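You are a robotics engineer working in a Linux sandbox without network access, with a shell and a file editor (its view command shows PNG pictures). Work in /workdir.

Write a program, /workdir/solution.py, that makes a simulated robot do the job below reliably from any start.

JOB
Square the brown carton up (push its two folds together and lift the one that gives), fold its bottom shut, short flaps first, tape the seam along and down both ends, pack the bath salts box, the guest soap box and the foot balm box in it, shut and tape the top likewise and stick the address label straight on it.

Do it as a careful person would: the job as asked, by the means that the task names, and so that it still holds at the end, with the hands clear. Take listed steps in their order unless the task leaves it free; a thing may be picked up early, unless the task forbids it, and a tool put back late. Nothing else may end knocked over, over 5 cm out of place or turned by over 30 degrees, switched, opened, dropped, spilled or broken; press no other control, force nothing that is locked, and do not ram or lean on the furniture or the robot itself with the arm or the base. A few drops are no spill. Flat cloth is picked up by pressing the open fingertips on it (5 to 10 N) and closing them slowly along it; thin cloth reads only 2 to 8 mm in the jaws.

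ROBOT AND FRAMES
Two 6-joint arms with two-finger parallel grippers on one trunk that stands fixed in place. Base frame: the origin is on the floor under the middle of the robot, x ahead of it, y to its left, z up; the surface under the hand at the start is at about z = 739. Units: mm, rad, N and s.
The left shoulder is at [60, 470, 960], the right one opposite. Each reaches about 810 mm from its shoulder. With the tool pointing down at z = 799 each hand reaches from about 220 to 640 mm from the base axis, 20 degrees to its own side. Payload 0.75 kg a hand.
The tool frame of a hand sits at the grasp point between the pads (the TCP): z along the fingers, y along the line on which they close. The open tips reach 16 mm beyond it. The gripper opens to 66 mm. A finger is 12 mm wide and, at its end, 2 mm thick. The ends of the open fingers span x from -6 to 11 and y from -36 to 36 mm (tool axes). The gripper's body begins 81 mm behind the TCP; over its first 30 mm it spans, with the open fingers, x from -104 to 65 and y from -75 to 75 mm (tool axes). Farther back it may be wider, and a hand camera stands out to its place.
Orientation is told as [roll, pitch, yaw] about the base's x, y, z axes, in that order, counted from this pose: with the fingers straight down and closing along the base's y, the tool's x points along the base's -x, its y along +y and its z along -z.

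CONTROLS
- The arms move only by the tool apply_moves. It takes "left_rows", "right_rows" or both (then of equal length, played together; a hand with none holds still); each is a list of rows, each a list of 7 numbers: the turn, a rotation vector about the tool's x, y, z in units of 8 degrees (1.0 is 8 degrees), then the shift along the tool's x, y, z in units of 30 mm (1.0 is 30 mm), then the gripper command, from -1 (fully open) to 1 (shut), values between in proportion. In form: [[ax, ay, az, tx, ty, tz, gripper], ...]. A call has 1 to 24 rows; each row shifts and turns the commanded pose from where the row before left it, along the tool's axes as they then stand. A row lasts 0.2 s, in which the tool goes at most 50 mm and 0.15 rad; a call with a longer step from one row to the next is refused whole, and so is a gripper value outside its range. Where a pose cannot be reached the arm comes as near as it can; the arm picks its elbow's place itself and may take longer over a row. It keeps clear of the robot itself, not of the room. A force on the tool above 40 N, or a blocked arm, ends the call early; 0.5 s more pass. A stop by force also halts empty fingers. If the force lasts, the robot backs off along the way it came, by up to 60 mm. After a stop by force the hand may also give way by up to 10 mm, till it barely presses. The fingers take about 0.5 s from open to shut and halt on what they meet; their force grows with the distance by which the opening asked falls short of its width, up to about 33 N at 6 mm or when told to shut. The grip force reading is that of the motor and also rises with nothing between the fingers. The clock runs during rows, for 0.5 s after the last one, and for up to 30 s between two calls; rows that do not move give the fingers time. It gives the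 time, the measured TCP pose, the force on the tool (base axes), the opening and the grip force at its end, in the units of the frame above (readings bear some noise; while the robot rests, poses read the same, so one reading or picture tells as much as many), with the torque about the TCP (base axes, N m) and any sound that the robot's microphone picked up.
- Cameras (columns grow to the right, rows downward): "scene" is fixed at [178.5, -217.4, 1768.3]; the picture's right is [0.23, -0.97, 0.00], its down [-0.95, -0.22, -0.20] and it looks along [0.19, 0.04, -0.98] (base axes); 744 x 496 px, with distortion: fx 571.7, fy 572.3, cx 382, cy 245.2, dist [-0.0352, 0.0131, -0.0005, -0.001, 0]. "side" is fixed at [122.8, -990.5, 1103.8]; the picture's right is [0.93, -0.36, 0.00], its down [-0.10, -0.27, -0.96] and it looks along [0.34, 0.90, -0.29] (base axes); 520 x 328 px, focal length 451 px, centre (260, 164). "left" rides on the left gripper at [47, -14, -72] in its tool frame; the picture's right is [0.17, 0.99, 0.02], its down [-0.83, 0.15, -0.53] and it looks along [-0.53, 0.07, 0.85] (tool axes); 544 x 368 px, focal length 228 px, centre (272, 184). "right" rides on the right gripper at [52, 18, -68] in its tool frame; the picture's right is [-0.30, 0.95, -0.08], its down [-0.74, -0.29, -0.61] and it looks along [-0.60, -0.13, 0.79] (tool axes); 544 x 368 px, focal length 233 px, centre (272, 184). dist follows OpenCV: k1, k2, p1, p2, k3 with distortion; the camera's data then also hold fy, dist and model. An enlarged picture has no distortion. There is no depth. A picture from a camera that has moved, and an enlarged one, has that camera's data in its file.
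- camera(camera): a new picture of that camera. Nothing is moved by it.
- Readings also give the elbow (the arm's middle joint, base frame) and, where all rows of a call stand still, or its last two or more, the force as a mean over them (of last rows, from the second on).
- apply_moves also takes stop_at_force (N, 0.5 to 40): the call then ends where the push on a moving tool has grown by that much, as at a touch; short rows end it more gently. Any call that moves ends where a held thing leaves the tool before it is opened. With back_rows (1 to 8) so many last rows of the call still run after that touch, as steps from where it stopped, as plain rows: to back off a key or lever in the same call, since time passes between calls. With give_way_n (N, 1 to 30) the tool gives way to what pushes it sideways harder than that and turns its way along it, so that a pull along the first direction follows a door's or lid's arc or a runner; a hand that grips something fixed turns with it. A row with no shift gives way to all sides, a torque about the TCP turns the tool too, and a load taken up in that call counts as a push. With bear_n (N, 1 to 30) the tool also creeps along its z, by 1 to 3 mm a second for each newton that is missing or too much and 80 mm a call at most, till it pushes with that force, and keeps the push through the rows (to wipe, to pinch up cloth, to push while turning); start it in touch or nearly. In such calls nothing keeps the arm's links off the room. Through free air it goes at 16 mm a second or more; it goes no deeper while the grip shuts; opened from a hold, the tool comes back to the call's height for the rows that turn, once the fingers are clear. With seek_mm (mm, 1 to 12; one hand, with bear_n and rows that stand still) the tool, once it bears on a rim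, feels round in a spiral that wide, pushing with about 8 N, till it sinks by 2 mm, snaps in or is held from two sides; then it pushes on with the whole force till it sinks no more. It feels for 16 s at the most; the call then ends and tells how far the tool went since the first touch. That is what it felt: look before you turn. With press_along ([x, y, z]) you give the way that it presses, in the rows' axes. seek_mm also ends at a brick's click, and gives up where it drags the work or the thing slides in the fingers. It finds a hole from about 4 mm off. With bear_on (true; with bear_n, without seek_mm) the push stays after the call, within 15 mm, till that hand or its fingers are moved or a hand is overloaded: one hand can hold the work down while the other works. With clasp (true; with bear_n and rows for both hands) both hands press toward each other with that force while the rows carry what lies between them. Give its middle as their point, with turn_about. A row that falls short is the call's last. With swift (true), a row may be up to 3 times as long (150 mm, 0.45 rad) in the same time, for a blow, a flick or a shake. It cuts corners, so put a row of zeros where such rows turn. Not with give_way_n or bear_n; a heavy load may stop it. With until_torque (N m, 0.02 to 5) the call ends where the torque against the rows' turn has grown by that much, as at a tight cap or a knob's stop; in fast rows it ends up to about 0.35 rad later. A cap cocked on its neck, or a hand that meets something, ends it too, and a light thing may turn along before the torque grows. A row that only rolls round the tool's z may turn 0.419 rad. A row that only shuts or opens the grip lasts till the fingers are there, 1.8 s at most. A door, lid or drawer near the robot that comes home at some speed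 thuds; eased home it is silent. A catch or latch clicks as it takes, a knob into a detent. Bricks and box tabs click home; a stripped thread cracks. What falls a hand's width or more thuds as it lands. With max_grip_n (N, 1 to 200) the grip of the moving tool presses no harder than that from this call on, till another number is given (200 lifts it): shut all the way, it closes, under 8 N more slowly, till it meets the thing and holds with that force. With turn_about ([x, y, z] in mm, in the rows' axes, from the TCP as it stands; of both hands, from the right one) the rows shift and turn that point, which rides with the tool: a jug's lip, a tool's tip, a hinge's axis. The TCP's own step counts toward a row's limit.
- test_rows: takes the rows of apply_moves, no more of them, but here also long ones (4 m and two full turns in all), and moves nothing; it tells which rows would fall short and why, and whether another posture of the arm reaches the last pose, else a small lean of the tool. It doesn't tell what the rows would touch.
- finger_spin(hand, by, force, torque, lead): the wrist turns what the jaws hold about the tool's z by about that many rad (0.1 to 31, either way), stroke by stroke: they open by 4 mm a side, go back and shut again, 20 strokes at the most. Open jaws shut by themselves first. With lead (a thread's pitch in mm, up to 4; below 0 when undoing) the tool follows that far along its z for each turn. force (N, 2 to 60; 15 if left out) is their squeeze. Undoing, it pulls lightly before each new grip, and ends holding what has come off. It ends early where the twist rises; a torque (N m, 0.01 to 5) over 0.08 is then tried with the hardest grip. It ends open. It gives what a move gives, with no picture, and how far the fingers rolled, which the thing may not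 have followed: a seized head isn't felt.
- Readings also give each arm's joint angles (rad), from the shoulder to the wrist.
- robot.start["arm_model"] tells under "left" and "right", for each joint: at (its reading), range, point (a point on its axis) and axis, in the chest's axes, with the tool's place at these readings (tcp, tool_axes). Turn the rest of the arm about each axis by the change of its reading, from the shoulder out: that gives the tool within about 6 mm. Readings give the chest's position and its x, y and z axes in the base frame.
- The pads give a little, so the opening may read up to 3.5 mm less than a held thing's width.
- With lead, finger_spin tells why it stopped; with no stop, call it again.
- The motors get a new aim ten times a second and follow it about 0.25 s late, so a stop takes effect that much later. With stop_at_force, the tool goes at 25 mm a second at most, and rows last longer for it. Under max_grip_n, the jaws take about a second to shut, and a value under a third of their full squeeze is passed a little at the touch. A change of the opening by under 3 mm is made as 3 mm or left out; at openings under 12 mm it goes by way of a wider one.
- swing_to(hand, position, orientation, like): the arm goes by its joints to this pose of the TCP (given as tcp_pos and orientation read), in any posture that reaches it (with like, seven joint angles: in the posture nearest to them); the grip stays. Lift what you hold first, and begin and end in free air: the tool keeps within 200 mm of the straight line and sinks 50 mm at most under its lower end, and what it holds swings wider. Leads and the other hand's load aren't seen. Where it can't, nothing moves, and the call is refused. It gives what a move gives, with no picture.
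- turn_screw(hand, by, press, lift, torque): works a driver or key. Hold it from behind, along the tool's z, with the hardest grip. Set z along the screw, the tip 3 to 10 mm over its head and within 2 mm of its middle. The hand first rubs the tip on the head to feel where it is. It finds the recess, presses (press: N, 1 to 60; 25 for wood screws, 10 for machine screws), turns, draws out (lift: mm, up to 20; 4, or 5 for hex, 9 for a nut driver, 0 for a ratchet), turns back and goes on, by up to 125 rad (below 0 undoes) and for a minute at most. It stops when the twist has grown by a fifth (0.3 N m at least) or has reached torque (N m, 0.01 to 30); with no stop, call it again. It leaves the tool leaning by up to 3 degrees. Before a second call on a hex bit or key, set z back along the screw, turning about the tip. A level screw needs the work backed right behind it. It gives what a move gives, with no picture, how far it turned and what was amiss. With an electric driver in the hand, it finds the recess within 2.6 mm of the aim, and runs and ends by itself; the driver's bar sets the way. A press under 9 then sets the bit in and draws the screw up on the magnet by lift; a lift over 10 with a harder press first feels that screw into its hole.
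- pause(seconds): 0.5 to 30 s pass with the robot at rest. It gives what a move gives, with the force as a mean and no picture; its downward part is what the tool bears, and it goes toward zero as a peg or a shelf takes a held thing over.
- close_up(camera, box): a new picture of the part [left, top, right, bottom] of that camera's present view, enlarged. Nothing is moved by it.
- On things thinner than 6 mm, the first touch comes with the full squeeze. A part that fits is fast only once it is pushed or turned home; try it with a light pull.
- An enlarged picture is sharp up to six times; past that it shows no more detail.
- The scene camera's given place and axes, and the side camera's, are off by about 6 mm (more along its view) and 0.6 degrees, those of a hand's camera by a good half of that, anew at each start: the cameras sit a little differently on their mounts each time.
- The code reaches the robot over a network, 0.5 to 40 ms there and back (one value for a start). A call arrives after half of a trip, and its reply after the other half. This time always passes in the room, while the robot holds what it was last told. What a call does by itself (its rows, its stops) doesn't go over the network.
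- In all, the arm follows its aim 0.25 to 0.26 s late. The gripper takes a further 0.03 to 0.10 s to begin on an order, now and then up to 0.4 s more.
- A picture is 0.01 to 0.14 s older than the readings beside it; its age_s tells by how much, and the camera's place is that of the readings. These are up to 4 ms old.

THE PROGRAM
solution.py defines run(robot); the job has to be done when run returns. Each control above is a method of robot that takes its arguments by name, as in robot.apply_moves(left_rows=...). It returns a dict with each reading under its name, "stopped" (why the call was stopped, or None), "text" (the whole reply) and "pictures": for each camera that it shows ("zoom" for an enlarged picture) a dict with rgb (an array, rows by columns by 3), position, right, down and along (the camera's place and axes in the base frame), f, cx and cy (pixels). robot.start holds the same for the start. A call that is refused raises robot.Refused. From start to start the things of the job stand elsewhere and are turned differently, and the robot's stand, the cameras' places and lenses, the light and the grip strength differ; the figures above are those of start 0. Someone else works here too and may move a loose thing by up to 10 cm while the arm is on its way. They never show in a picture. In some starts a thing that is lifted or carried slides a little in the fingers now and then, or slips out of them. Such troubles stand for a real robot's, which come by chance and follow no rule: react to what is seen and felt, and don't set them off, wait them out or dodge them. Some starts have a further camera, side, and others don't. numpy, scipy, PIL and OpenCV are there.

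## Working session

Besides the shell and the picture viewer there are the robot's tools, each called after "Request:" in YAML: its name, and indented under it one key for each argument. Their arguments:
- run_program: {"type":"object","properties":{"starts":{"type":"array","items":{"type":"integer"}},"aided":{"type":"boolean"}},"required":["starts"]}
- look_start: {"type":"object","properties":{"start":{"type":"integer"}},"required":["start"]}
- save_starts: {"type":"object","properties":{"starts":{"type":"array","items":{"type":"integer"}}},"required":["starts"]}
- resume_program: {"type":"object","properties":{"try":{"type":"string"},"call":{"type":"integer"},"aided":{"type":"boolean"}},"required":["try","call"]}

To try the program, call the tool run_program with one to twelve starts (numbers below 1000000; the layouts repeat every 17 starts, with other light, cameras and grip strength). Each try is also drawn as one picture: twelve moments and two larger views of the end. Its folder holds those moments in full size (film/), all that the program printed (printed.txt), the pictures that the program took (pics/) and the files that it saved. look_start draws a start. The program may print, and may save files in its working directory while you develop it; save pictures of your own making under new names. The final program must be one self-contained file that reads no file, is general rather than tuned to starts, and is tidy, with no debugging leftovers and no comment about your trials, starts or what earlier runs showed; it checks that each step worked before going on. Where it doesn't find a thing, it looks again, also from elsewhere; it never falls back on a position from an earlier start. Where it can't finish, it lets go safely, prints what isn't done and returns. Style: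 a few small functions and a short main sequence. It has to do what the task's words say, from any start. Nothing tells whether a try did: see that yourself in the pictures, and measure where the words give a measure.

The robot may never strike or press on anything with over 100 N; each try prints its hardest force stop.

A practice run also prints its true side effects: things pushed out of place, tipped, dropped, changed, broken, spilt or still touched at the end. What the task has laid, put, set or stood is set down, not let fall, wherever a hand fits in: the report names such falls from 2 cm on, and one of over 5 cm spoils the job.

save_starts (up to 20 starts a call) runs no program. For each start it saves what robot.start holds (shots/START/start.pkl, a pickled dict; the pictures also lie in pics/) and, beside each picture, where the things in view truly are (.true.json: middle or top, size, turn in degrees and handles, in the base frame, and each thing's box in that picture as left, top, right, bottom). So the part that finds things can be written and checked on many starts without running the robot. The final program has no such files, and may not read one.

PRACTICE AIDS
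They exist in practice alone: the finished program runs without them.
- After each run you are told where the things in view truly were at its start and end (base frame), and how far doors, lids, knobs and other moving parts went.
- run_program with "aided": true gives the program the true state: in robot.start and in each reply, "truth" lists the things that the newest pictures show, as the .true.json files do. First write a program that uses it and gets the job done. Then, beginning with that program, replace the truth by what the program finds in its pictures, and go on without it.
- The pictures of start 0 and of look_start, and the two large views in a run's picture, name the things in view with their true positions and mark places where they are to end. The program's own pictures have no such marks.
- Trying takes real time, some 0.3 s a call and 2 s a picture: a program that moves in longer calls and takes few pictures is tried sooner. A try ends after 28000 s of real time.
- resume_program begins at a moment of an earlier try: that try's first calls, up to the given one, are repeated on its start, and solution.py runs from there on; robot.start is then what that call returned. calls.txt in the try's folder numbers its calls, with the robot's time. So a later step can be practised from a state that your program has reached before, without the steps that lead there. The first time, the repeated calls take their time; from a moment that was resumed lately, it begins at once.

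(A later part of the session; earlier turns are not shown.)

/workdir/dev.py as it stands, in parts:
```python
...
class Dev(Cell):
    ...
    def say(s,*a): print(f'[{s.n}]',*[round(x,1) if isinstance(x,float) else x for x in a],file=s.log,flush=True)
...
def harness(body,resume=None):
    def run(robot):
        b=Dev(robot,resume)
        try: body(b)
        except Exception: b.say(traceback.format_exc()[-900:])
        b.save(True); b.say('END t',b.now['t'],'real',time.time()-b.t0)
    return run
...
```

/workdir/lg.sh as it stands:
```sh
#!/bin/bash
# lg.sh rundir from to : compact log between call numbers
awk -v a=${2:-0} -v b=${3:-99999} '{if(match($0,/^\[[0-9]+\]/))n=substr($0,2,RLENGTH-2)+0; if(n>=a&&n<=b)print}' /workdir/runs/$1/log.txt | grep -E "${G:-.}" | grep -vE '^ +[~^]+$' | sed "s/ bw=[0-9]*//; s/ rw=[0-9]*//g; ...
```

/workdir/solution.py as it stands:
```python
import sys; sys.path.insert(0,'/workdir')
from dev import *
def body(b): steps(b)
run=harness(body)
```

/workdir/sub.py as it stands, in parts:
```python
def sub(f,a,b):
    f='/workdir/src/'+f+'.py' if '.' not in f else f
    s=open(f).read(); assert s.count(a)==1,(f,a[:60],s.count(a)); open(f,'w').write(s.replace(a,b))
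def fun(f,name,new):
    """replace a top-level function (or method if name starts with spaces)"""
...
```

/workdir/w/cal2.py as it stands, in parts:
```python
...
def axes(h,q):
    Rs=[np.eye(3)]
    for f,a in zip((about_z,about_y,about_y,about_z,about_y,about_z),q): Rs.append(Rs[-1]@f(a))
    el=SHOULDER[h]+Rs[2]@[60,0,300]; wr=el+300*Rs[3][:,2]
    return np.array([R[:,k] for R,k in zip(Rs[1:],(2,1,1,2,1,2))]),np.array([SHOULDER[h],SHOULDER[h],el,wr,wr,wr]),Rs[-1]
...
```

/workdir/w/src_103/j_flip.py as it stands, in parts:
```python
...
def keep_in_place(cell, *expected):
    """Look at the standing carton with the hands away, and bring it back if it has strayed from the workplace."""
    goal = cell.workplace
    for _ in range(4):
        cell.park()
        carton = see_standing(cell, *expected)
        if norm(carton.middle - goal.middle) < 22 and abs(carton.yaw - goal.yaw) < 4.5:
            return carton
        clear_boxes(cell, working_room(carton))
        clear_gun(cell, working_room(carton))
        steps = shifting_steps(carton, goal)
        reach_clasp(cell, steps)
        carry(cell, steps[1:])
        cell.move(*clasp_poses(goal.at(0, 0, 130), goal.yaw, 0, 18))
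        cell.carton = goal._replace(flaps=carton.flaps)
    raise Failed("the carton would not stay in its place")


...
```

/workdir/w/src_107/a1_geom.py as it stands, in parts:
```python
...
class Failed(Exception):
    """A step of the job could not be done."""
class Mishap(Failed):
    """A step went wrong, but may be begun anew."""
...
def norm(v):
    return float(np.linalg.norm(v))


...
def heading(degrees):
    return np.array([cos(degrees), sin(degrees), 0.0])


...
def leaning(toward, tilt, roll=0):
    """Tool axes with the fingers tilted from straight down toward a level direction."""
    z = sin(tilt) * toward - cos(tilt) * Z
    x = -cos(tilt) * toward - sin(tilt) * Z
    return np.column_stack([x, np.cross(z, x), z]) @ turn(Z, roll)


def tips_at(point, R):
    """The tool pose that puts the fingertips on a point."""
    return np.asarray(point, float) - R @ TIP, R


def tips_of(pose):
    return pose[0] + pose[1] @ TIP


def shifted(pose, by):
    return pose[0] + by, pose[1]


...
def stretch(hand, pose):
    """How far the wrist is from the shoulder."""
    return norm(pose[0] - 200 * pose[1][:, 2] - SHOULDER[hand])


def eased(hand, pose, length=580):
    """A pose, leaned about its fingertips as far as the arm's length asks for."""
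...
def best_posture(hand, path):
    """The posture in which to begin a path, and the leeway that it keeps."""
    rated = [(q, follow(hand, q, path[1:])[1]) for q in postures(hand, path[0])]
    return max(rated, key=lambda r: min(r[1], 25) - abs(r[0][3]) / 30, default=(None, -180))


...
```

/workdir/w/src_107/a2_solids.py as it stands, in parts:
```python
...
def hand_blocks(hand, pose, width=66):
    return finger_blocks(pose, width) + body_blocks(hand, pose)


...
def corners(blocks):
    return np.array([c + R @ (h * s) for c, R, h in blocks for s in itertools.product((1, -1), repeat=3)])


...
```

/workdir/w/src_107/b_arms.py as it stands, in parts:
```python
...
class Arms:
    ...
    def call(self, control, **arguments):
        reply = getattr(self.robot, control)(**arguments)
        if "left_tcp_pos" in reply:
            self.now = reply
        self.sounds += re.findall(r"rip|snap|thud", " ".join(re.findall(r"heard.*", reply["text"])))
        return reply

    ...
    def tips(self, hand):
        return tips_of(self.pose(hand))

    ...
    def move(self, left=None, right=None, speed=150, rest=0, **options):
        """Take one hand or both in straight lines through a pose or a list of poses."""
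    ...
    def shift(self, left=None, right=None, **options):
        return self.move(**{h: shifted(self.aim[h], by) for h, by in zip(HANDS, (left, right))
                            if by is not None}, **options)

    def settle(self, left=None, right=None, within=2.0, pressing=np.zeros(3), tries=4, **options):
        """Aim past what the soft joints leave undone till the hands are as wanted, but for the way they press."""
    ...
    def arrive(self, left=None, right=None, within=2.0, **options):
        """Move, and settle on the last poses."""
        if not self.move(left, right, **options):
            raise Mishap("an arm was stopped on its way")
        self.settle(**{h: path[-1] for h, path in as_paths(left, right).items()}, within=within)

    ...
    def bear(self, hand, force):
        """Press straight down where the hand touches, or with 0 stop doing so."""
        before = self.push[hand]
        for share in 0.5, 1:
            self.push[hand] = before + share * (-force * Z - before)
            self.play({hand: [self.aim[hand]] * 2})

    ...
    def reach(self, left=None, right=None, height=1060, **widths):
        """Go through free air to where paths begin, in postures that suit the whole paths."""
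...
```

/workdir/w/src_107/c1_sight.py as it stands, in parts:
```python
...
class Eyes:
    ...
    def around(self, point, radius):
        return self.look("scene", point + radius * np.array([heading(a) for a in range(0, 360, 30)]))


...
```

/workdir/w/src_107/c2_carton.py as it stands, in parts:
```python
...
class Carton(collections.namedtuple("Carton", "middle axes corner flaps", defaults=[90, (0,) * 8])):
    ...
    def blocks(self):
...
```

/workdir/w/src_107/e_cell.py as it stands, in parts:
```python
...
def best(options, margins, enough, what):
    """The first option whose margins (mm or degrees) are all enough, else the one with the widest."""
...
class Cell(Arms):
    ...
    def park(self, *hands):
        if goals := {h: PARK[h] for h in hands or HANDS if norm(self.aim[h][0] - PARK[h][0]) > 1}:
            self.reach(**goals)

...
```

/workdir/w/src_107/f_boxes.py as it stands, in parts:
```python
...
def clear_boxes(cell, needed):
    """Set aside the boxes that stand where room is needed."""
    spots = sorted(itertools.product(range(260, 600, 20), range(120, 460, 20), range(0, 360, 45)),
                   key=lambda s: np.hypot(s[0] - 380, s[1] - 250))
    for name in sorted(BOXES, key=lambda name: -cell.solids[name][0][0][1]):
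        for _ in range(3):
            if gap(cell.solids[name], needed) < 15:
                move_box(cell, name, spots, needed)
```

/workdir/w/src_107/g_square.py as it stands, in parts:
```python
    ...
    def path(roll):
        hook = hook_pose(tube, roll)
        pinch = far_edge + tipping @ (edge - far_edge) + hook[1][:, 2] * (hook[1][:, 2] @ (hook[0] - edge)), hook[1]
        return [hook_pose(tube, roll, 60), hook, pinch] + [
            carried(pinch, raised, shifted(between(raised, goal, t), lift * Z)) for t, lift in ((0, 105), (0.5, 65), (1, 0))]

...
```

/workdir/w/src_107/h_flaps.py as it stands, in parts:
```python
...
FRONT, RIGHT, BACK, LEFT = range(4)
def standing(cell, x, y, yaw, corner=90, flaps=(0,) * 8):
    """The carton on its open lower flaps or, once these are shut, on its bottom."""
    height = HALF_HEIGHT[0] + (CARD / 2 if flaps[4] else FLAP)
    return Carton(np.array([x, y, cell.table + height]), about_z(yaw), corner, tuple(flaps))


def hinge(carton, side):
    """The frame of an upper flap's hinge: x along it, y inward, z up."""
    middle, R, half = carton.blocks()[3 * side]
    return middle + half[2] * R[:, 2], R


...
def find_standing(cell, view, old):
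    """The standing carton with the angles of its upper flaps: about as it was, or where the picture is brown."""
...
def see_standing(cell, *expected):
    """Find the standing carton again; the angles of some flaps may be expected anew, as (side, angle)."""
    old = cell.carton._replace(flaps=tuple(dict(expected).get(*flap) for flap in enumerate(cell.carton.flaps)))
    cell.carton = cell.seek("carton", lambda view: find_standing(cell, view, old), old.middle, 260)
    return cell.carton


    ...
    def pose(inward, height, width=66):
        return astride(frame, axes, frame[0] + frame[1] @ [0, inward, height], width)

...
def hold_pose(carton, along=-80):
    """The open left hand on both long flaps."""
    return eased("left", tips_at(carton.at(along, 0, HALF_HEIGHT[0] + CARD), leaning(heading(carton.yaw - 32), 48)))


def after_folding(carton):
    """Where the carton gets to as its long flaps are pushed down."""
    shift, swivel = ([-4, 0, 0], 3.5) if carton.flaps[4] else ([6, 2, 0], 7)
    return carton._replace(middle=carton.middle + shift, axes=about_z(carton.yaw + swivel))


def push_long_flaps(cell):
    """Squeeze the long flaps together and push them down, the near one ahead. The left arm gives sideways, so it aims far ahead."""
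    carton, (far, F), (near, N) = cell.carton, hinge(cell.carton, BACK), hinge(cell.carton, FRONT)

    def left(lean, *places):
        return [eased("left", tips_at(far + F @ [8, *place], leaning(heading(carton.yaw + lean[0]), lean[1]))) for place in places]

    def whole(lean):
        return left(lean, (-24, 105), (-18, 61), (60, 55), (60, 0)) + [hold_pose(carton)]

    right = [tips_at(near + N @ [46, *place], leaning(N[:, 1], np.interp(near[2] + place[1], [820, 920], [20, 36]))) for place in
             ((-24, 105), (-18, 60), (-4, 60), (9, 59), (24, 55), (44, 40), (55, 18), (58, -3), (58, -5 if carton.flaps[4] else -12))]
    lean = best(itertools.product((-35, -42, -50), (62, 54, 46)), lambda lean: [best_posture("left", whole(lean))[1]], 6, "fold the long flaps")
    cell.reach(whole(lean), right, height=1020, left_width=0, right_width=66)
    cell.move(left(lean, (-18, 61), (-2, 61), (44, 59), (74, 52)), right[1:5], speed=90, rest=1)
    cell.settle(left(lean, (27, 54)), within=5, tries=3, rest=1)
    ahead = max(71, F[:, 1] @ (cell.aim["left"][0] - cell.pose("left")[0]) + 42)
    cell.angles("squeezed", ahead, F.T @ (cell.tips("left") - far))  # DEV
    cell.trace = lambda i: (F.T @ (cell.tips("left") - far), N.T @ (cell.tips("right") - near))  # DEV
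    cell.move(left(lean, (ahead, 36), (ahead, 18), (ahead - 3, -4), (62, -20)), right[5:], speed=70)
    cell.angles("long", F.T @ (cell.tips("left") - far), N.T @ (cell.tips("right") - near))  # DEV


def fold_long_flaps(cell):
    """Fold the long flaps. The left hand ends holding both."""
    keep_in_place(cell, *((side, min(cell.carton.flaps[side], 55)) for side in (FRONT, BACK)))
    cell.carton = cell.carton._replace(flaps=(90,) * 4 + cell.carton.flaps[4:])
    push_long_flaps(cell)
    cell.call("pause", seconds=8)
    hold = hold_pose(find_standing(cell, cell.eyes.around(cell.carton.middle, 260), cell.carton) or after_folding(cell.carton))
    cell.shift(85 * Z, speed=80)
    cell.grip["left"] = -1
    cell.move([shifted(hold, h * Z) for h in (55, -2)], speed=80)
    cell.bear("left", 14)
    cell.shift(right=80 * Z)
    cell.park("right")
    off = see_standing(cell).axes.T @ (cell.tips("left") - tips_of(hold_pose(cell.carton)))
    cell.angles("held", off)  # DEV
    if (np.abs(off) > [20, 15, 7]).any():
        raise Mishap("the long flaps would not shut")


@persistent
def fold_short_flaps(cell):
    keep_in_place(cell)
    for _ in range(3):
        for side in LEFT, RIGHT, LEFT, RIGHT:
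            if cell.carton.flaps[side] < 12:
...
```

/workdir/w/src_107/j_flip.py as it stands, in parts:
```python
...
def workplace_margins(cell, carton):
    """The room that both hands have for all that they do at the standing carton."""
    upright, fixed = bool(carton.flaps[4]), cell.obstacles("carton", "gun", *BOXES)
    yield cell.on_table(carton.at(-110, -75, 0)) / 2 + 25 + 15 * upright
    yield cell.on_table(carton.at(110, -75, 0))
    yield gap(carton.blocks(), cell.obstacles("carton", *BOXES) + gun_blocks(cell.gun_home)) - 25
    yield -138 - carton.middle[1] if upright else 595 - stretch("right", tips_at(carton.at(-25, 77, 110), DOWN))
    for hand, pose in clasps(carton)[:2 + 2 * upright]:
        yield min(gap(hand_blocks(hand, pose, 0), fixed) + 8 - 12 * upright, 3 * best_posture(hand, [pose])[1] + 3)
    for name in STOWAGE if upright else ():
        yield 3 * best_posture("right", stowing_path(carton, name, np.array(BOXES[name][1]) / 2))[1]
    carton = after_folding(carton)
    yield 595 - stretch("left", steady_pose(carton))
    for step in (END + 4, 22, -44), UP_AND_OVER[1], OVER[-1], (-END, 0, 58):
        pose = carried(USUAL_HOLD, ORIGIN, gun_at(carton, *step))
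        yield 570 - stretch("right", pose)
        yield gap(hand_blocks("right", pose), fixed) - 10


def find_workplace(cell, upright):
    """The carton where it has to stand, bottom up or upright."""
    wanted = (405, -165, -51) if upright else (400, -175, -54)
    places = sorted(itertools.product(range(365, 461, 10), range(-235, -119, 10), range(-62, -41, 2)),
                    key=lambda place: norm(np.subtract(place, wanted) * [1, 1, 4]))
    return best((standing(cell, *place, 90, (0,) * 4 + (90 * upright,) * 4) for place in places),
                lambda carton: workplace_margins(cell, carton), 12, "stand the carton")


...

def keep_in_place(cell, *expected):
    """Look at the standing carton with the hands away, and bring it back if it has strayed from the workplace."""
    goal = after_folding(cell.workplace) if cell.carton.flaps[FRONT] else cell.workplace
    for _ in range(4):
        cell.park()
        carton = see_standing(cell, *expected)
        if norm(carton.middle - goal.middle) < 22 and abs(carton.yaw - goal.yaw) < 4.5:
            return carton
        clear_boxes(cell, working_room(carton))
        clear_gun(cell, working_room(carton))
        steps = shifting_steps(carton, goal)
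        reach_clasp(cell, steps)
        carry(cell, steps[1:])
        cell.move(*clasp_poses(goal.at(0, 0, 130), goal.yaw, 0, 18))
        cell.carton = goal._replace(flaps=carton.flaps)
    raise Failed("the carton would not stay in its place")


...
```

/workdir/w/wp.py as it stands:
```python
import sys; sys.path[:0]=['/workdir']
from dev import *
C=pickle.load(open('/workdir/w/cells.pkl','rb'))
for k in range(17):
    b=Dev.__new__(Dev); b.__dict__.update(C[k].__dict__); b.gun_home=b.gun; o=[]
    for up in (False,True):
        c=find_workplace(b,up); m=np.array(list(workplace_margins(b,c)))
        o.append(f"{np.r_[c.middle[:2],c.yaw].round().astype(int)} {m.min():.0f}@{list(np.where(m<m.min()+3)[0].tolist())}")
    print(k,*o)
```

```bash
cd /workdir
python3 - <<'E'
from sub import *
fun('src/h_flaps.py','after_folding','')
fun('src/h_flaps.py','push_long_flaps','''def push_long_flaps(cell):
    """Fold the near flap while the left hand backs the light carton, then the far one while the right hand holds it down.
    The left arm gives sideways like a spring, so its aim runs far ahead."""
    carton, (far, F), (near, N) = cell.carton, hinge(cell.carton, BACK), hinge(cell.carton, FRONT)

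    def left(lean, along, *places):
        return [eased("left", tips_at(far + F @ [-along, *place], leaning(heading(carton.yaw + lean[0]), lean[1]))) for place in places]

    def right(*places):
        return [tips_at(near + N @ [38, *place], leaning(N[:, 1], np.interp(near[2] + place[1], [820, 920], [20, 36]))) for place in places]

    def whole(lean):
        return left(lean, 10, (-30, 105), (-20, -6), (35, -6)) + left(lean, -16, (-18, 61), (60, 55), (60, 0)) + [hold_pose(carton)]

    lean = best(itertools.product((-35, -42, -50), (62, 54, 46)), lambda lean: [best_posture("left", whole(lean))[1]], 6, "fold the long flaps")
    angles = np.array([1, 10, 20, 30, 40, 52, 65, 78])
    arc = right(*((62 * sin(a) - 8 * cos(a), 62 * cos(a)) for a in angles), (59, -3), (58, -5 if carton.flaps[4] else -10))
    backing = 2.9 * np.clip(angles - max(carton.flaps[FRONT], 0), 0, 0.4 * angles) * cos(1.12 * angles) - 6
    cell.reach(whole(lean), right((-24, 105)) + arc, height=1020, left_width=0, right_width=66)
    cell.arrive(left(lean, 10, (-20, -6), (-8, -6)), right((-22, 62), (-12, 62)), speed=90)
    cell.trace = lambda i: (F.T @ (cell.tips("left") - far), N.T @ (cell.tips("right") - near), N.T @ cell.now["right_force"])  # DEV
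    cell.move(left(lean, 10, *((inward, -6) for inward in backing), (-16, -6)), arc, speed=50)
    cell.move(left(lean, -16, (-24, 61), (-2, 61), (45, 58)), speed=80, rest=1)
    cell.settle(left(lean, -16, (27, 56)), within=4, tries=4, rest=1)
    lead = F[:, 1] @ (cell.aim["left"][0] - cell.pose("left")[0])
    cell.angles("bent", lead, F.T @ (cell.tips("left") - far))  # DEV
    cell.trace = lambda i: (F.T @ (cell.tips("left") - far), N.T @ (cell.tips("right") - near))  # DEV
    cell.move(left(lean, -16, (38 + 1.2 * lead, 36), (48 + 1.1 * lead, 18), (54 + 0.7 * lead, -4), (60, -20)), speed=70)
    cell.angles("long", F.T @ (cell.tips("left") - far), N.T @ (cell.tips("right") - near))  # DEV
''')
fun('src/h_flaps.py','fold_long_flaps','''def fold_long_flaps(cell):
    """Fold the long flaps. The left hand ends holding both."""
    keep_in_place(cell, *((side, min(cell.carton.flaps[side], 55)) for side in (FRONT, BACK)))
    push_long_flaps(cell)
    cell.carton = cell.carton._replace(flaps=(90,) * 4 + cell.carton.flaps[4:])
    cell.call("pause", seconds=8)
    carton = find_standing(cell, cell.eyes.around(cell.carton.middle, 260), cell.carton) or cell.carton
    for hand, side in ("left", BACK), ("right", FRONT):
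        origin, R = hinge(carton, side)
        _, inward, height = R.T @ (cell.tips(hand) - origin)
        cell.say("on flap", inward, height)  # DEV
        if not (12 < inward < FLAP and abs(height - 5) < 10):
            raise Mishap("a long flap slipped from under the fingers")
    cell.shift(85 * Z, speed=80)
    cell.grip["left"] = -1
    cell.move([shifted(hold_pose(carton), h * Z) for h in (55, -2)], speed=80)
    cell.bear("left", 14)
    cell.shift(right=80 * Z)
    cell.park("right")
    off = see_standing(cell).axes.T @ (cell.tips("left") - tips_of(hold_pose(cell.carton)))
    cell.angles("held", off)  # DEV
    if (np.abs(off) > [20, 15, 7]).any() or not in_place(cell, 1.6):
        raise Mishap("the long flaps would not shut")
''')
sub('src/j_flip.py','''    carton = after_folding(carton)
''','')
sub('src/j_flip.py','wanted = (405, -165, -51) if upright else (400, -175, -54)','wanted = (403, -165, -48) if upright else (403, -175, -48)')
sub('src/j_flip.py','''def keep_in_place(cell, *expected):''','''def in_place(cell, slack=1):
    return norm(cell.carton.middle - cell.workplace.middle) < 22 * slack and abs(cell.carton.yaw - cell.workplace.yaw) < 4.5 * slack


def keep_in_place(cell, *expected):''')
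sub('src/j_flip.py','''    goal = after_folding(cell.workplace) if cell.carton.flaps[FRONT] else cell.workplace
''','''    goal = cell.workplace
''')
sub('src/j_flip.py','''        if norm(carton.middle - goal.middle) < 22 and abs(carton.yaw - goal.yaw) < 4.5:
''','''        if in_place(cell):
''')
sub('src/f_boxes.py','''    for name in sorted(BOXES, key=lambda name: -cell.solids[name][0][0][1]):''','''    for name in sorted(filter(cell.solids.get, BOXES), key=lambda name: -cell.solids[name][0][0][1]):''')
E
grep -n after_folding src/*.py; sed -n '/^def hold_pose/,/^def push_long/p' src/h_flaps.py; python3 w/wp.py | tr '\n' ';' | sed 's/  */ /g'; for s in 21 30 31 18; do grep -B1 squeezed runs/107_start$s/log.txt | grep seen | cut -c1-110| sed 's/  */ /g'; done
```

```text
src/h_flaps.py:138:def after_folding(carton):
src/h_flaps.py:173:    hold = hold_pose(find_standing(cell, cell.eyes.around(cell.carton.middle, 260), cell.carton) or after_folding(cell.carton))
src/j_flip.py:44:    carton = after_folding(carton)
src/j_flip.py:78:    goal = after_folding(cell.workplace) if cell.carton.flaps[FRONT] else cell.workplace
def hold_pose(carton, along=-80):
    """The open left hand on both long flaps."""
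    return eased("left", tips_at(carton.at(along, 0, HALF_HEIGHT[0] + CARD), leaning(heading(carton.yaw - 32), 48)))


def after_folding(carton):
    """Where the carton gets to as its long flaps are pushed down."""
    shift, swivel = ([-4, 0, 0], 3.5) if carton.flaps[4] else ([6, 2, 0], 7)
    return carton._replace(middle=carton.middle + shift, axes=about_z(carton.yaw + swivel))


def push_long_flaps(cell):
0 [ 395 -175 -54] 16@[9] [ 405 -165 -52] 14@[4, 6];1 [ 395 -175 -54] 18@[9] [ 405 -165 -52] 12@[4, 6];2 [ 395 -175 -54] 18@[9] [ 405 -165 -52] 12@[4, 6];3 [ 395 -175 -54] 15@[3, 9] [ 405 -165 -52] 14@[4, 6];4 [ 395 -175 -54] 15@[3, 9] [ 395 -165 -54] 14@[4, 6, 8, 13, 16];5 [ 405 -175 -56] 12@[0, 3] [ 405 -165 -52] 13@[4, 6];6 [ 405 -185 -56] 6@[0] [ 405 -165 -52] 16@[4, 6];7 [ 395 -175 -54] 18@[9] [ 415 -165 -52] 18@[5, 7, 8, 19];8 [ 415 -185 -56] 5@[0, 6, 9] [ 405 -165 -52] 14@[0, 4, 6];9 [ 395 -175 -54] 15@[3, 9] [ 405 -165 -52] 14@[4, 6, 13];10 [ 395 -175 -54] 19@[9] [ 415 -165 -52] 17@[5, 7, 8, 19];11 [ 395 -175 -54] 19@[9] [ 405 -175 -56] 12@[8, 13, 16];12 [ 405 -175 -56] 15@[0, 3] [ 415 -165 -52] 17@[5, 7, 8, 19];13 [ 395 -175 -54] 18@[9] [ 405 -165 -52] 12@[4, 6];14 [ 395 -175 -54] 18@[9] [ 415 -165 -52] 18@[5, 7, 8, 19];15 [ 385 -185 -58] 17@[6, 8, 11] [ 395 -185 -58] 7@[8, 11, 13];16 [ 395 -175 -54] 15@[3, 9] [ 405 -165 -52] 14@[4, 6];[229] seen 1 [ 394.1 -173.9 -52.6 86.9 0. 89. 0. 91. ] [85.5] [ 390.5 -174.5 868. ] |
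[282] seen 1 [ 387. -168. -50.8 87.4 0. 94. 0. 91. ] [73.9] [ 387. -172.5 860. ] |
[215] seen 1 [ 394.4 -184. -49.5 89. 0. 93. 0. 96. ] [74.9] [ 393. -177.5 858. ] |
[199] seen 1 [ 397.7 -177.6 -51.6 87.4 0. 89. 0. 88. ] [88.9] [ 398. -177. 859.] |
[454] seen 1 [ 406.9 -155.5 -49.9 91.9 0. 87. 0. 87. ] [91.1] [ 406. -155.5 785. ] |Traceback (most recent call last):
  File "<stdin>", line 2, in <module>
  File "/workdir/sub.py", line 7, in fun
    f='/workdir/src/'+f+'.py'; s=open(f).read(); ind=name[:len(name)-len(name.lstrip())]
                                 ~~~~^^^
FileNotFoundError: [Errno 2] No such file or directory: '/workdir/src/src/h_flaps.py.py'
```

```bash
cd /workdir && cat sub.py && d=$(ls -td /tmp/bash_jobs.*/* | sed -n 2p) && ls $d
```

```text
def sub(f,a,b):
    f='/workdir/src/'+f+'.py' if '.' not in f else f
    s=open(f).read(); assert s.count(a)==1,(f,a[:60],s.count(a)); open(f,'w').write(s.replace(a,b))
def fun(f,name,new):
    """replace a top-level function (or method if name starts with spaces)"""
    import re
    f='/workdir/src/'+f+'.py'; s=open(f).read(); ind=name[:len(name)-len(name.lstrip())]
    m=re.search(r'^%sdef %s\(.*?(?=^ {0,%d}\S|\Z)'%(ind,name.strip(),len(ind)),s,re.S|re.M); assert m,name
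    m2=re.compile(r'^ {0,%d}\S'%len(ind),re.M).search(s,s.index('\n',m.start())); end=m2.start() if m2 else len(s)
    tail=s[m.start():end]; tail=tail[len(tail.rstrip('\n')):]
    open(f,'w').write(s[:m.start()]+(new.strip('\n')+tail if new else '')+s[end:])
__pycache__
all.sh
build.py
dev.py
dry.py
ex.py
fitk.py
last.sh
lay.py
lg.sh
lib0.py
mont.py
pics
runs
shots
solution.py
src
start0
sub.py
w
```

```bash
cd /workdir && sed -i "s|    f='/workdir/src/'+f+'.py'; s=open(f).read(); ind|    f='/workdir/src/'+f+'.py' if '.' not in f else f; s=open(f).read(); ind|" sub.py && python3 - <<'E'
from sub import *
fun('h_flaps','after_folding','')
fun('h_flaps','push_long_flaps','''def push_long_flaps(cell):
    """Fold the near flap while the left hand backs the light carton, then the far one while the right hand holds it down.
    The left arm gives sideways like a spring, so its aim runs far ahead."""
    carton, (far, F), (near, N) = cell.carton, hinge(cell.carton, BACK), hinge(cell.carton, FRONT)

    def left(lean, along, *places):
        return [eased("left", tips_at(far + F @ [-along, *place], leaning(heading(carton.yaw + lean[0]), lean[1]))) for place in places]

    def right(*places):
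        return [tips_at(near + N @ [38, *place], leaning(N[:, 1], np.interp(near[2] + place[1], [820, 920], [20, 36]))) for place in places]

    def whole(lean):
        return left(lean, 10, (-30, 105), (-20, -6), (35, -6)) + left(lean, -16, (-18, 61), (60, 55), (60, 0)) + [hold_pose(carton)]

    lean = best(itertools.product((-35, -42, -50), (62, 54, 46)), lambda lean: [best_posture("left", whole(lean))[1]], 6, "fold the long flaps")
    angles = np.array([1, 10, 20, 30, 40, 52, 65, 78])
    arc = right(*((62 * sin(a) - 8 * cos(a), 62 * cos(a)) for a in angles), (59, -3), (58, -5 if carton.flaps[4] else -10))
    backing = 2.9 * np.clip(angles - max(carton.flaps[FRONT], 0), 0, 0.4 * angles) * cos(1.12 * angles) - 6
    cell.reach(whole(lean), right((-24, 105)) + arc, height=1020, left_width=0, right_width=66)
    cell.arrive(left(lean, 10, (-20, -6), (-8, -6)), right((-22, 62), (-12, 62)), speed=90)
    cell.trace = lambda i: (F.T @ (cell.tips("left") - far), N.T @ (cell.tips("right") - near), N.T @ cell.now["right_force"])  # DEV
    cell.move(left(lean, 10, *((inward, -6) for inward in backing), (-16, -6)), arc, speed=50)
    cell.move(left(lean, -16, (-24, 61), (-2, 61), (45, 58)), speed=80, rest=1)
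    cell.settle(left(lean, -16, (27, 56)), within=4, tries=4, rest=1)
    lead = F[:, 1] @ (cell.aim["left"][0] - cell.pose("left")[0])
    cell.angles("bent", lead, F.T @ (cell.tips("left") - far))  # DEV
    cell.trace = lambda i: (F.T @ (cell.tips("left") - far), N.T @ (cell.tips("right") - near))  # DEV
    cell.move(left(lean, -16, (38 + 1.2 * lead, 36), (48 + 1.1 * lead, 18), (54 + 0.7 * lead, -4), (60, -20)), speed=70)
    cell.angles("long", F.T @ (cell.tips("left") - far), N.T @ (cell.tips("right") - near))  # DEV
''')
fun('h_flaps','fold_long_flaps','''def fold_long_flaps(cell):
    """Fold the long flaps. The left hand ends holding both."""
    keep_in_place(cell, *((side, min(cell.carton.flaps[side], 55)) for side in (FRONT, BACK)))
    push_long_flaps(cell)
    cell.carton = cell.carton._replace(flaps=(90,) * 4 + cell.carton.flaps[4:])
    cell.call("pause", seconds=8)
    carton = find_standing(cell, cell.eyes.around(cell.carton.middle, 260), cell.carton) or cell.carton
    for hand, side in ("left", BACK), ("right", FRONT):
        origin, R = hinge(carton, side)
        _, inward, height = R.T @ (cell.tips(hand) - origin)
        cell.say("on flap", inward, height)  # DEV
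        if not (12 < inward < FLAP and abs(height - 5) < 10):
            raise Mishap("a long flap slipped from under the fingers")
    cell.shift(85 * Z, speed=80)
    cell.grip["left"] = -1
    cell.move([shifted(hold_pose(carton), h * Z) for h in (55, -2)], speed=80)
    cell.bear("left", 14)
    cell.shift(right=80 * Z)
    cell.park("right")
    off = see_standing(cell).axes.T @ (cell.tips("left") - tips_of(hold_pose(cell.carton)))
    cell.angles("held", off)  # DEV
    if (np.abs(off) > [20, 15, 7]).any() or not in_place(cell, 1.6):
        raise Mishap("the long flaps would not shut")
''')
sub('j_flip','''    carton = after_folding(carton)
''','')
sub('j_flip','wanted = (405, -165, -51) if upright else (400, -175, -54)','wanted = (403, -165, -48) if upright else (403, -175, -48)')
sub('j_flip','''def keep_in_place(cell, *expected):''','''def in_place(cell, slack=1):
    return norm(cell.carton.middle - cell.workplace.middle) < 22 * slack and abs(cell.carton.yaw - cell.workplace.yaw) < 4.5 * slack


def keep_in_place(cell, *expected):''')
sub('j_flip','''    goal = after_folding(cell.workplace) if cell.carton.flaps[FRONT] else cell.workplace
''','''    goal = cell.workplace
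''')
sub('j_flip','''        if norm(carton.middle - goal.middle) < 22 and abs(carton.yaw - goal.yaw) < 4.5:
''','''        if in_place(cell):
''')
E
grep -n after_folding src/*.py; python3 w/wp.py | tr '\n' ';' | sed 's/  */ /g; s/, /,/g'
cat > rs.sh <<'E'
#!/bin/bash
# rs.sh rundir call 'body code' : write a resuming solution.py
printf "import sys; sys.path.insert(0,'/workdir')\nfrom dev import *\ndef body(b):\n    b.quiet=1; b.tracing=0\n    $3\nrun=harness(body,('$1',$2))\n" > /workdir/solution.py
E
chmod +x rs.sh; ./rs.sh 107_start21 229 'b.tracing=1; fold_long_flaps(b)'; echo; python3 dry.py
```

```text
0 [ 405 -175 -48] 13@[3,4] [ 415 -165 -50] 14@[4,5,6];1 [ 405 -175 -50] 15@[3,11] [ 405 -175 -52] 12@[4,6,8,11];2 [ 405 -175 -50] 15@[3,11] [ 415 -165 -50] 12@[4,5,6,7];3 [ 405 -175 -48] 13@[3,4] [ 415 -165 -50] 14@[4,5,6];4 [ 405 -175 -48] 13@[3,4,5] [ 405 -175 -52] 8@[5,7];5 [ 405 -185 -50] 11@[0,6] [ 415 -165 -50] 12@[4,5,6];6 [ 405 -195 -48] 4@[0] [ 415 -165 -50] 16@[4,5,6,16];7 [ 405 -175 -50] 16@[3,11] [ 405 -175 -52] 12@[4,6,8,11];8 [ 415 -175 -50] 2@[0] [ 415 -165 -50] 14@[4,5,6];9 [ 405 -175 -48] 13@[3,4] [ 405 -175 -52] 14@[4,6,8,11,16];10 [ 405 -175 -50] 16@[3,11] [ 405 -175 -52] 12@[4,6,8,11];11 [ 405 -175 -50] 16@[3,5,11] [ 395 -185 -54] 6@[8,11];12 [ 405 -175 -50] 13@[0] [ 405 -175 -52] 12@[4,6,8,11];13 [ 405 -175 -50] 15@[3,11] [ 415 -165 -50] 12@[4,5,6];14 [ 405 -175 -50] 16@[3,11] [ 405 -175 -52] 12@[4,6,8,11];15 [ 395 -185 -52] 11@[5,6,11] [ 385 -185 -56] 3@[8,16];16 [ 405 -175 -48] 13@[3,4] [ 415 -165 -50] 14@[4,5,6];
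t=24 calls=15  FAILED a long flap slipped from under the fingers fold_long_flaps:181<body:5<go:54
```

Request:
resume_program:
  try: "107_start21"
  call: 229
  aided: true

```text
start 21: the program ran to its end; ended at 457 s after 26 calls; force stops 0; side effects: gift carton left bottom is still touched; gift carton back bottom is still touched; gift carton front bottom is still touched; picture: runs/108_start21/film.png
truly, at the start (base frame, mm): bath salts box middle [356.0, 174.0, 763.0], turned -98.0 degrees; brown carton inside top [448.0, -141.0, 820.0], turned -125.0 degrees; guest soap box middle [463.0, 300.0, 758.0], turned 178.0 degrees; foot balm box middle [367.0, 39.0, 761.0], turned -101.0 degrees; address label middle [503.0, 50.0, 817.0], turned -100.0 degrees; brown carton back bottom flap middle [325.0, -238.0, 752.0], turned to 0.0 degrees (shut 90.0, open 0.0); brown carton right bottom flap middle [308.0, -269.0, 746.0], turned to -0.0 degrees (shut 90.0, open 0.0); brown carton front bottom flap middle [412.0, -115.0, 743.0], turned to 0.0 degrees (shut 90.0, open 0.0); brown carton left bottom flap middle [435.0, -89.0, 750.0], turned to 0.0 degrees (shut 90.0, open 0.0); label feeder middle [529.0, 46.0, 779.0], turned -100.0 degrees; brown carton back wall middle [398.0, -289.0, 752.0], turned to 178.0 degrees (shut 90.0, open 0.0); brown carton left wall middle [505.0, -138.0, 750.0], turned to 2.0 degrees (shut 90.0, open 0.0); brown carton back top flap middle [470.0, -340.0, 752.0], turned to 0.0 degrees (shut 90.0, open 0.0); brown carton front top flap middle [557.0, -218.0, 743.0], turned to 0.0 degrees (shut 90.0, open 0.0); brown carton left top flap middle [574.0, -187.0, 750.0], turned to 0.0 degrees (shut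 90.0, open 0.0)
truly, at the end (base frame, mm): brown carton middle [377.0, -215.0, 868.0], turned -40.0 degrees; bath salts box middle [356.0, 174.0, 763.0], turned -98.0 degrees; brown carton inside top [427.0, -156.0, 911.0], turned -40.0 degrees; guest soap box middle [463.0, 300.0, 758.0], turned 178.0 degrees; foot balm box middle [457.0, 202.0, 761.0], turned -90.0 degrees; address label middle [503.0, 50.0, 817.0], turned -100.0 degrees; brown carton front bottom flap middle [402.0, -185.0, 917.0], turned to 90.3 degrees (shut 90.0, open 0.0); brown carton left bottom flap middle [371.0, -110.0, 913.0], turned to 90.0 degrees (shut 90.0, open 0.0); brown carton back bottom flap middle [454.0, -128.0, 916.0], turned to 90.3 degrees (shut 90.0, open 0.0); brown carton right bottom flap middle [485.0, -204.0, 913.0], turned to 90.0 degrees (shut 90.0, open 0.0); brown carton left wall middle [342.0, -85.0, 866.0], turned to 88.7 degrees (shut 90.0, open 0.0); brown carton back wall middle [478.0, -100.0, 865.0], turned to 91.3 degrees (shut 90.0, open 0.0); brown carton right wall middle [513.0, -229.0, 866.0], turned to 88.7 degrees (shut 90.0, open 0.0); brown carton front top flap middle [374.0, -219.0, 779.0], turned to -4.9 degrees (shut 90.0, open 0.0); brown carton left top flap middle [341.0, -86.0, 782.0], turned to -0.4 degrees (shut 90.0, open 0.0); brown carton back top flap middle [471.0, -108.0, 778.0], turned to 15.4 degrees (shut 90.0, open 0.0)
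truly, parts that move: brown carton back bottom flap turns from 90 (shut) to 0 (open) degrees: 0 at the start, -3.9 to 90.3 on the way, 90.3 at the end; brown carton right bottom flap turns from 90 (shut) to 0 (open) degrees: -0 at the start, -0.5 to 149.4 on the way, 90 at the end; brown carton front bottom flap turns from 90 (shut) to 0 (open) degrees: 0 at the start, -0.6 to 90.3 on the way, 90.3 at the end; brown carton left bottom flap turns from 90 (shut) to 0 (open) degrees: 0 at the start, 0 to 149.7 on the way, 90 at the end; brown carton back wall turns from 90 (shut) to 0 (open) degrees: 178 at the start, 45 to 178 on the way, 91.3 at the end; brown carton left wall turns from 90 (shut) to 0 (open) degrees: 2 at the start, 2 to 135 on the way, 88.7 at the end; brown carton back top flap turns from 90 (shut) to 0 (open) degrees: 0 at the start, 0 to 15.4 on the way, 15.4 at the end; brown carton front top flap turns from 90 (shut) to 0 (open) degrees: 0 at the start, -6.1 to 2.2 on the way, -4.9 at the end
```

```bash
cd /workdir; ./lg.sh $(ls runs | tail -1)
```

```text
[230] seen 1 [399 -171 -49 83 -4 90 55 91] [62] [390 -174 868]
[235] [-11 -10 -9] [38 -10 58] [0 -5 -1] | [340 -231 868 -44 90]
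[236] [-11 -9 -9] [39 -1 56] [0 -6 -1] bbf=2 fbf=5 | [356 -237 868 -39 90]
[237] [-12 -12 -8] [39 8 51] [-0 -10 -0] bbf=4 fbf=12 | [358 -235 869 -39 90]
[238] [-14 -15 -8] [40 18 48] [1 -11 0] bbf=7 fbf=20 | [360 -233 868 -40 90]
[239] [-14 -15 -8] [40 28 43] [0 -11 2] bbf=8 fbf=32
[240] [-14 -15 -8] [38 39 34] [0 -10 2] bbf=8 fbf=47
[241] [-12 -16 -9] [36 49 23] [-1 -10 4] bbf=7 btf=2 fbf=64 | [362 -232 868 -40 90]
[242] [-11 -19 -8] [36 56 11] [1 -8 6] bbf=4 btf=3 fbf=81 | [364 -231 868 -40 90]
[243] [-10 -22 -9] [37 63 4] [-0 -2 13] bbf=2 btf=5 ftf=-3 | [367 -228 868 -40 90]
[244] [-10 -23 -9] [36 64 4] [-0 -8 15] bbf=2 btf=6 ftf=-4
[249] bent -27 [22 62 61] bbf=20 btf=6 ftf=-5
[250] [22 61 63] [36 66 4] bbf=20 btf=7 ftf=-5 | [369 -226 868 -40 90]
[251] [20 74 57] [36 67 4] bbf=32 btf=7 ftf=-6
[252] [18 80 36] [35 68 4] bbf=55 btf=15 ftf=-5 | [377 -215 868 -40 91]
[253] [14 71 5] [35 68 3] btf=15 ftf=-5
[253] long [14 71 5] [35 68 3] btf=15 ftf=-5
[255] seen 1 [429 -156 -40 91 90 90 90 90] [83] [427 -157 866] btf=15 ftf=-5
[255] on flap 101 5
[255] Traceback (most recent call last):
 File "/workdir/dev.py" line 78 in run
 try: body(b)
 File "solution.py" line 5 in body
 b.tracing=1; fold_long_flaps(b)
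 File "/workdir/src/h_flaps.py" line 181 in fold_long_flaps
 raise Mishap("a long flap slipped from under the fingers")
dev.Mishap: a long flap slipped from under the fingers
[255] END t 456 real 45
```

```bash
cd /workdir
cat > w/stop.py <<'E'
import sys; sys.path.insert(0,'/workdir')
from dev import *
class C: table=738
for up,pl in ((0,(405,-175,-49)),(1,(412,-168,-51))):
  c=standing(C,*pl,90,(0,90,0,90)+(90*up,)*4); far,F=hinge(c,BACK)
  for along in (15,-10,-35):
   for h in (-6,15,32):
    res=[]
    for hd,tilt,roll in itertools.product(range(-25,-66,-8),(46,54,62,70,78),(-90,-60,-40,-20,0,20,40,60,90)):
        p=tips_at(far+F@[-along,-4,h],leaning(heading(c.yaw+hd),tilt,roll))
        if stretch('left',p)>582: continue
        q,l=best_posture('left',[p])
        B=hand_blocks('left',p,0)
        if l>6: res.append((round(min(gap(B[6:],c.blocks()),corners(B)[:,2].min()-738)),hd,tilt,roll,round(l)))
    print(up,along,h,sorted(res)[::-1][:3])
E
python3 w/stop.py
```

```text
0 15 -6 [(8, -41, 78, 90, 10), (6, -41, 78, 60, 10), (5, -41, 78, 40, 10)]
0 15 15 [(8, -41, 78, 90, 13), (6, -41, 78, 60, 13), (5, -41, 78, 40, 12)]
0 15 32 [(8, -41, 78, 90, 14), (6, -41, 78, 60, 14), (5, -41, 78, 40, 14)]
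0 -10 -6 [(22, -49, 78, -20, 10), (20, -49, 78, 0, 11), (18, -49, 78, -40, 10)]
0 -10 15 [(22, -49, 78, -20, 12), (20, -49, 78, 0, 13), (18, -49, 78, -40, 12)]
0 -10 32 [(22, -49, 78, -20, 14), (20, -49, 78, 0, 14), (20, -49, 70, -20, 15)]
0 -35 -6 [(30, -57, 78, -20, 10), (26, -57, 78, 0, 10), (26, -57, 78, -40, 10)]
0 -35 15 [(30, -57, 78, -20, 12), (26, -57, 78, 0, 12), (26, -57, 78, -40, 12)]
0 -35 32 [(30, -57, 78, -20, 14), (26, -57, 78, 0, 14), (26, -57, 78, -40, 13)]
1 15 -6 [(-5, -33, 70, 90, 7), (-8, -25, 78, 90, 8), (-8, -33, 70, 40, 7)]
1 15 15 [(0, -33, 78, 90, 7), (-3, -33, 78, 60, 7), (-5, -33, 70, 90, 9)]
1 15 32 [(0, -33, 78, 90, 9), (-3, -25, 54, -20, 13), (-3, -33, 78, 60, 9)]
1 -10 -6 [(5, -33, 78, 0, 10), (5, -41, 70, 60, 8), (5, -41, 70, 0, 8)]
1 -10 15 [(13, -41, 78, 0, 8), (10, -41, 78, -20, 8), (10, -41, 78, -40, 8)]
1 -10 32 [(14, -41, 78, -20, 10), (13, -41, 78, 0, 10), (11, -41, 70, -20, 12)]
1 -35 -6 [(22, -49, 70, -20, 8), (17, -49, 70, -40, 8), (15, -49, 70, 0, 8)]
1 -35 15 [(22, -49, 78, -20, 8), (22, -49, 70, -20, 10), (20, -49, 78, 0, 8)]
1 -35 32 [(22, -49, 78, -20, 10), (22, -49, 70, -20, 12), (20, -49, 78, 0, 10)]
```

```bash
cd /workdir && python3 - <<'E'
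from sub import *
fun('h_flaps','push_long_flaps','''def at_far_side(carton, lean, *places):
    """Poses of the left hand with its tips at places (inward, up) from the far hinge."""
    origin, R = hinge(carton, BACK)
    return [eased("left", tips_at(origin + R @ [25, *place], leaning(heading(carton.yaw + lean[0]), lean[1]))) for place in places]


def at_near_side(carton, *places):
    """Poses of the right hand with its tips at places (inward, up) from the near hinge."""
    origin, R = hinge(carton, FRONT)
    return [tips_at(origin + R @ [-20, *place], leaning(R[:, 1], np.interp(origin[2] + place[1], [820, 920], [20, 36]))) for place in places]


def fold_near_flap(cell):
    """Fold it with the right hand while the left one backs the light carton; that arm gives sideways like a spring."""
    carton, angles = cell.carton, np.array([1, 10, 20, 30, 40, 52, 65, 78])
    arc = at_near_side(carton, *((62 * sin(a) - 8 * cos(a), 64 * cos(a)) for a in angles), (58, -2))
    backing = 2.9 * np.clip(angles - max(carton.flaps[FRONT], 0), 0, 0.4 * angles) * cos(1.12 * angles) - 6

    def margins(path):
        yield gap(hand_blocks("left", path[2], 0)[6:], carton.blocks()) - 6
        yield 2 * best_posture("left", path)[1]

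    left = best((at_far_side(carton, lean, (-40, 70), *((inward, -6) for inward in (-24, -9, *backing, -16)))
                 for lean in itertools.product((-48, -55, -41), (74, 66, 80))), margins, 10, "back the carton")
    cell.reach(left, at_near_side(carton, (-24, 105)) + arc, height=1020, left_width=0, right_width=66)
    cell.arrive(left[1:3], at_near_side(carton, (-22, 64), (-13, 64)), speed=90)
    cell.trace = lambda i: [R.T @ (cell.tips(h) - o) for h, (o, R) in zip(HANDS, (hinge(carton, BACK), hinge(carton, FRONT)))]  # DEV
    cell.move(left[3:], arc, speed=50, rest=30)
    cell.angles("near", cell.now["right_force"])  # DEV
    cell.move(right=at_near_side(carton, (54, 20), (36, 45), (-24, 45)), speed=70)


def fold_far_flap(cell):
    """Fold it with the left hand while the right one backs the carton; how far the soft arm lags tells how far ahead to aim."""
    carton, (origin, R) = cell.carton, hinge(cell.carton, BACK)
    outline = (-40, 70), (-18, 58), (80, 50), (60, -10)
    lean = best(itertools.product((-42, -50, -35), (60, 54, 46)),
                lambda lean: [best_posture("left", at_far_side(carton, lean, *outline))[1]], 6, "fold the far flap")
    right = at_near_side(carton, (-30, 60), (-22, -8), (-11, -8))
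    cell.reach(at_far_side(carton, lean, *outline), right, height=980, left_width=0, right_width=66)
    cell.arrive(at_far_side(carton, lean, outline[1]), right, speed=90)
    cell.move(at_far_side(carton, lean, (-2, 58), (40, 54)), speed=60, rest=1)
    cell.settle(at_far_side(carton, lean, (26, 53)), within=4, rest=1)
    lag = R[:, 1] @ (cell.aim["left"][0] - cell.pose("left")[0])
    cell.angles("bent", lag, R.T @ (cell.tips("left") - origin))  # DEV
    cell.trace = lambda i: [R.T @ (cell.tips("left") - origin)]  # DEV
    cell.move(at_far_side(carton, lean, (37 + 1.2 * lag, 34), (46 + 1.1 * lag, 16), (52 + 0.7 * lag, -4), (56, -20)), speed=70, rest=30)
    cell.angles("far", R.T @ (cell.tips("left") - origin))  # DEV
    cell.move(at_far_side(carton, lean, (48, 20), (30, 55), (0, 90)), right[::-1], speed=70)
''')
fun('h_flaps','fold_long_flaps','''def fold_long_flaps(cell):
    """Fold the long flaps, which spring back to form a roof, and hold that down with the open left hand."""
    for side, fold in 3 * [(FRONT, fold_near_flap), (BACK, fold_far_flap)]:
        if cell.carton.flaps[side] < 44:
            fold(cell)
            keep_in_place(cell, (side, 53))
    if min(cell.carton.flaps[FRONT], cell.carton.flaps[BACK]) < 44:
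        raise Failed("the long flaps would not fold")
    path = [shifted(hold_pose(cell.carton), height * Z) for height in (90, 55, -2)]
    cell.reach(path, left_width=66, height=1020)
    cell.arrive(path[1])
    cell.move(path[2], speed=50)
    cell.bear("left", 14)
    off = see_standing(cell, *((side, 90) for side in range(4))).axes.T @ (cell.tips("left") - tips_of(hold_pose(cell.carton)))
    cell.angles("held", off)  # DEV
    if (np.abs(off) > [20, 15, 7]).any() or not in_place(cell, 1.6):
        raise Mishap("the long flaps would not shut")
''')
sub('f_boxes','''    for name in sorted(BOXES, key=lambda name: -cell.solids[name][0][0][1]):''','''    for name in sorted(filter(cell.solids.get, BOXES), key=lambda name: -cell.solids[name][0][0][1]):''')
E
./rs.sh 107_start21 229 'b.tracing=1; see_standing(b,(0,0),(2,0)); fold_long_flaps(b)'; python3 dry.py
```

```text
t=55 calls=36  
```

Request:
resume_program:
  try: "107_start21"
  call: 229
  aided: true

```text
start 21: the program ran to its end; ended at 595 s after 111 calls; force stops 2, the hardest at 40 N; side effects: none; picture: runs/109_start21/film.png
truly, at the start (base frame, mm): bath salts box middle [356.0, 174.0, 763.0], turned -98.0 degrees; brown carton inside top [448.0, -141.0, 820.0], turned -125.0 degrees; guest soap box middle [463.0, 300.0, 758.0], turned 178.0 degrees; foot balm box middle [367.0, 39.0, 761.0], turned -101.0 degrees; address label middle [503.0, 50.0, 817.0], turned -100.0 degrees; brown carton back bottom flap middle [325.0, -238.0, 752.0], turned to 0.0 degrees (shut 90.0, open 0.0); brown carton right bottom flap middle [308.0, -269.0, 746.0], turned to -0.0 degrees (shut 90.0, open 0.0); brown carton front bottom flap middle [412.0, -115.0, 743.0],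 turned to 0.0 degrees (shut 90.0, open 0.0); brown carton left bottom flap middle [435.0, -89.0, 750.0], turned to 0.0 degrees (shut 90.0, open 0.0); label feeder middle [529.0, 46.0, 779.0], turned -100.0 degrees; brown carton back wall middle [398.0, -289.0, 752.0], turned to 178.0 degrees (shut 90.0, open 0.0); brown carton left wall middle [505.0, -138.0, 750.0], turned to 2.0 degrees (shut 90.0, open 0.0); brown carton back top flap middle [470.0, -340.0, 752.0], turned to 0.0 degrees (shut 90.0, open 0.0); brown carton front top flap middle [557.0, -218.0, 743.0], turned to 0.0 degrees (shut 90.0, open 0.0); brown carton left top flap middle [574.0, -187.0, 750.0], turned to 0.0 degrees (shut 90.0, open 0.0)
truly, at the end (base frame, mm): brown carton middle [327.0, -216.0, 868.0], turned -54.0 degrees; bath salts box middle [356.0, 174.0, 763.0], turned -98.0 degrees; brown carton inside top [390.0, -171.0, 912.0], turned -54.0 degrees; guest soap box middle [463.0, 300.0, 758.0], turned 178.0 degrees; foot balm box middle [457.0, 202.0, 761.0], turned -90.0 degrees; address label middle [503.0, 50.0, 817.0], turned -100.0 degrees; red tape gun middle [479.0, -599.0, 770.0], turned -45.0 degrees
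truly, parts that move: brown carton back bottom flap turns from 90 (shut) to 0 (open) degrees: 0 at the start, 0 to 90.3 on the way, 52.1 at the end; brown carton right bottom flap turns from 90 (shut) to 0 (open) degrees: -0 at the start, -0 to 90 on the way, 88.8 at the end; brown carton front bottom flap turns from 90 (shut) to 0 (open) degrees: 0 at the start, 0 to 13.4 on the way, 1.2 at the end; brown carton left bottom flap turns from 90 (shut) to 0 (open) degrees: 0 at the start, 0 to 90.6 on the way, 89.2 at the end; brown carton back wall turns from 90 (shut) to 0 (open) degrees: 178 at the start, 91.7 to 178 on the way, 92.6 at the end; brown carton left wall turns from 90 (shut) to 0 (open) degrees: 2 at the start, 2 to 88.3 on the way, 87.4 at the end; brown carton back top flap turns from 90 (shut) to 0 (open) degrees: 0 at the start, 0 to 17.9 on the way, 7.1 at the end; brown carton front top flap turns from 90 (shut) to 0 (open) degrees: 0 at the start, -1 to 1.4 on the way, 1 at the end
```

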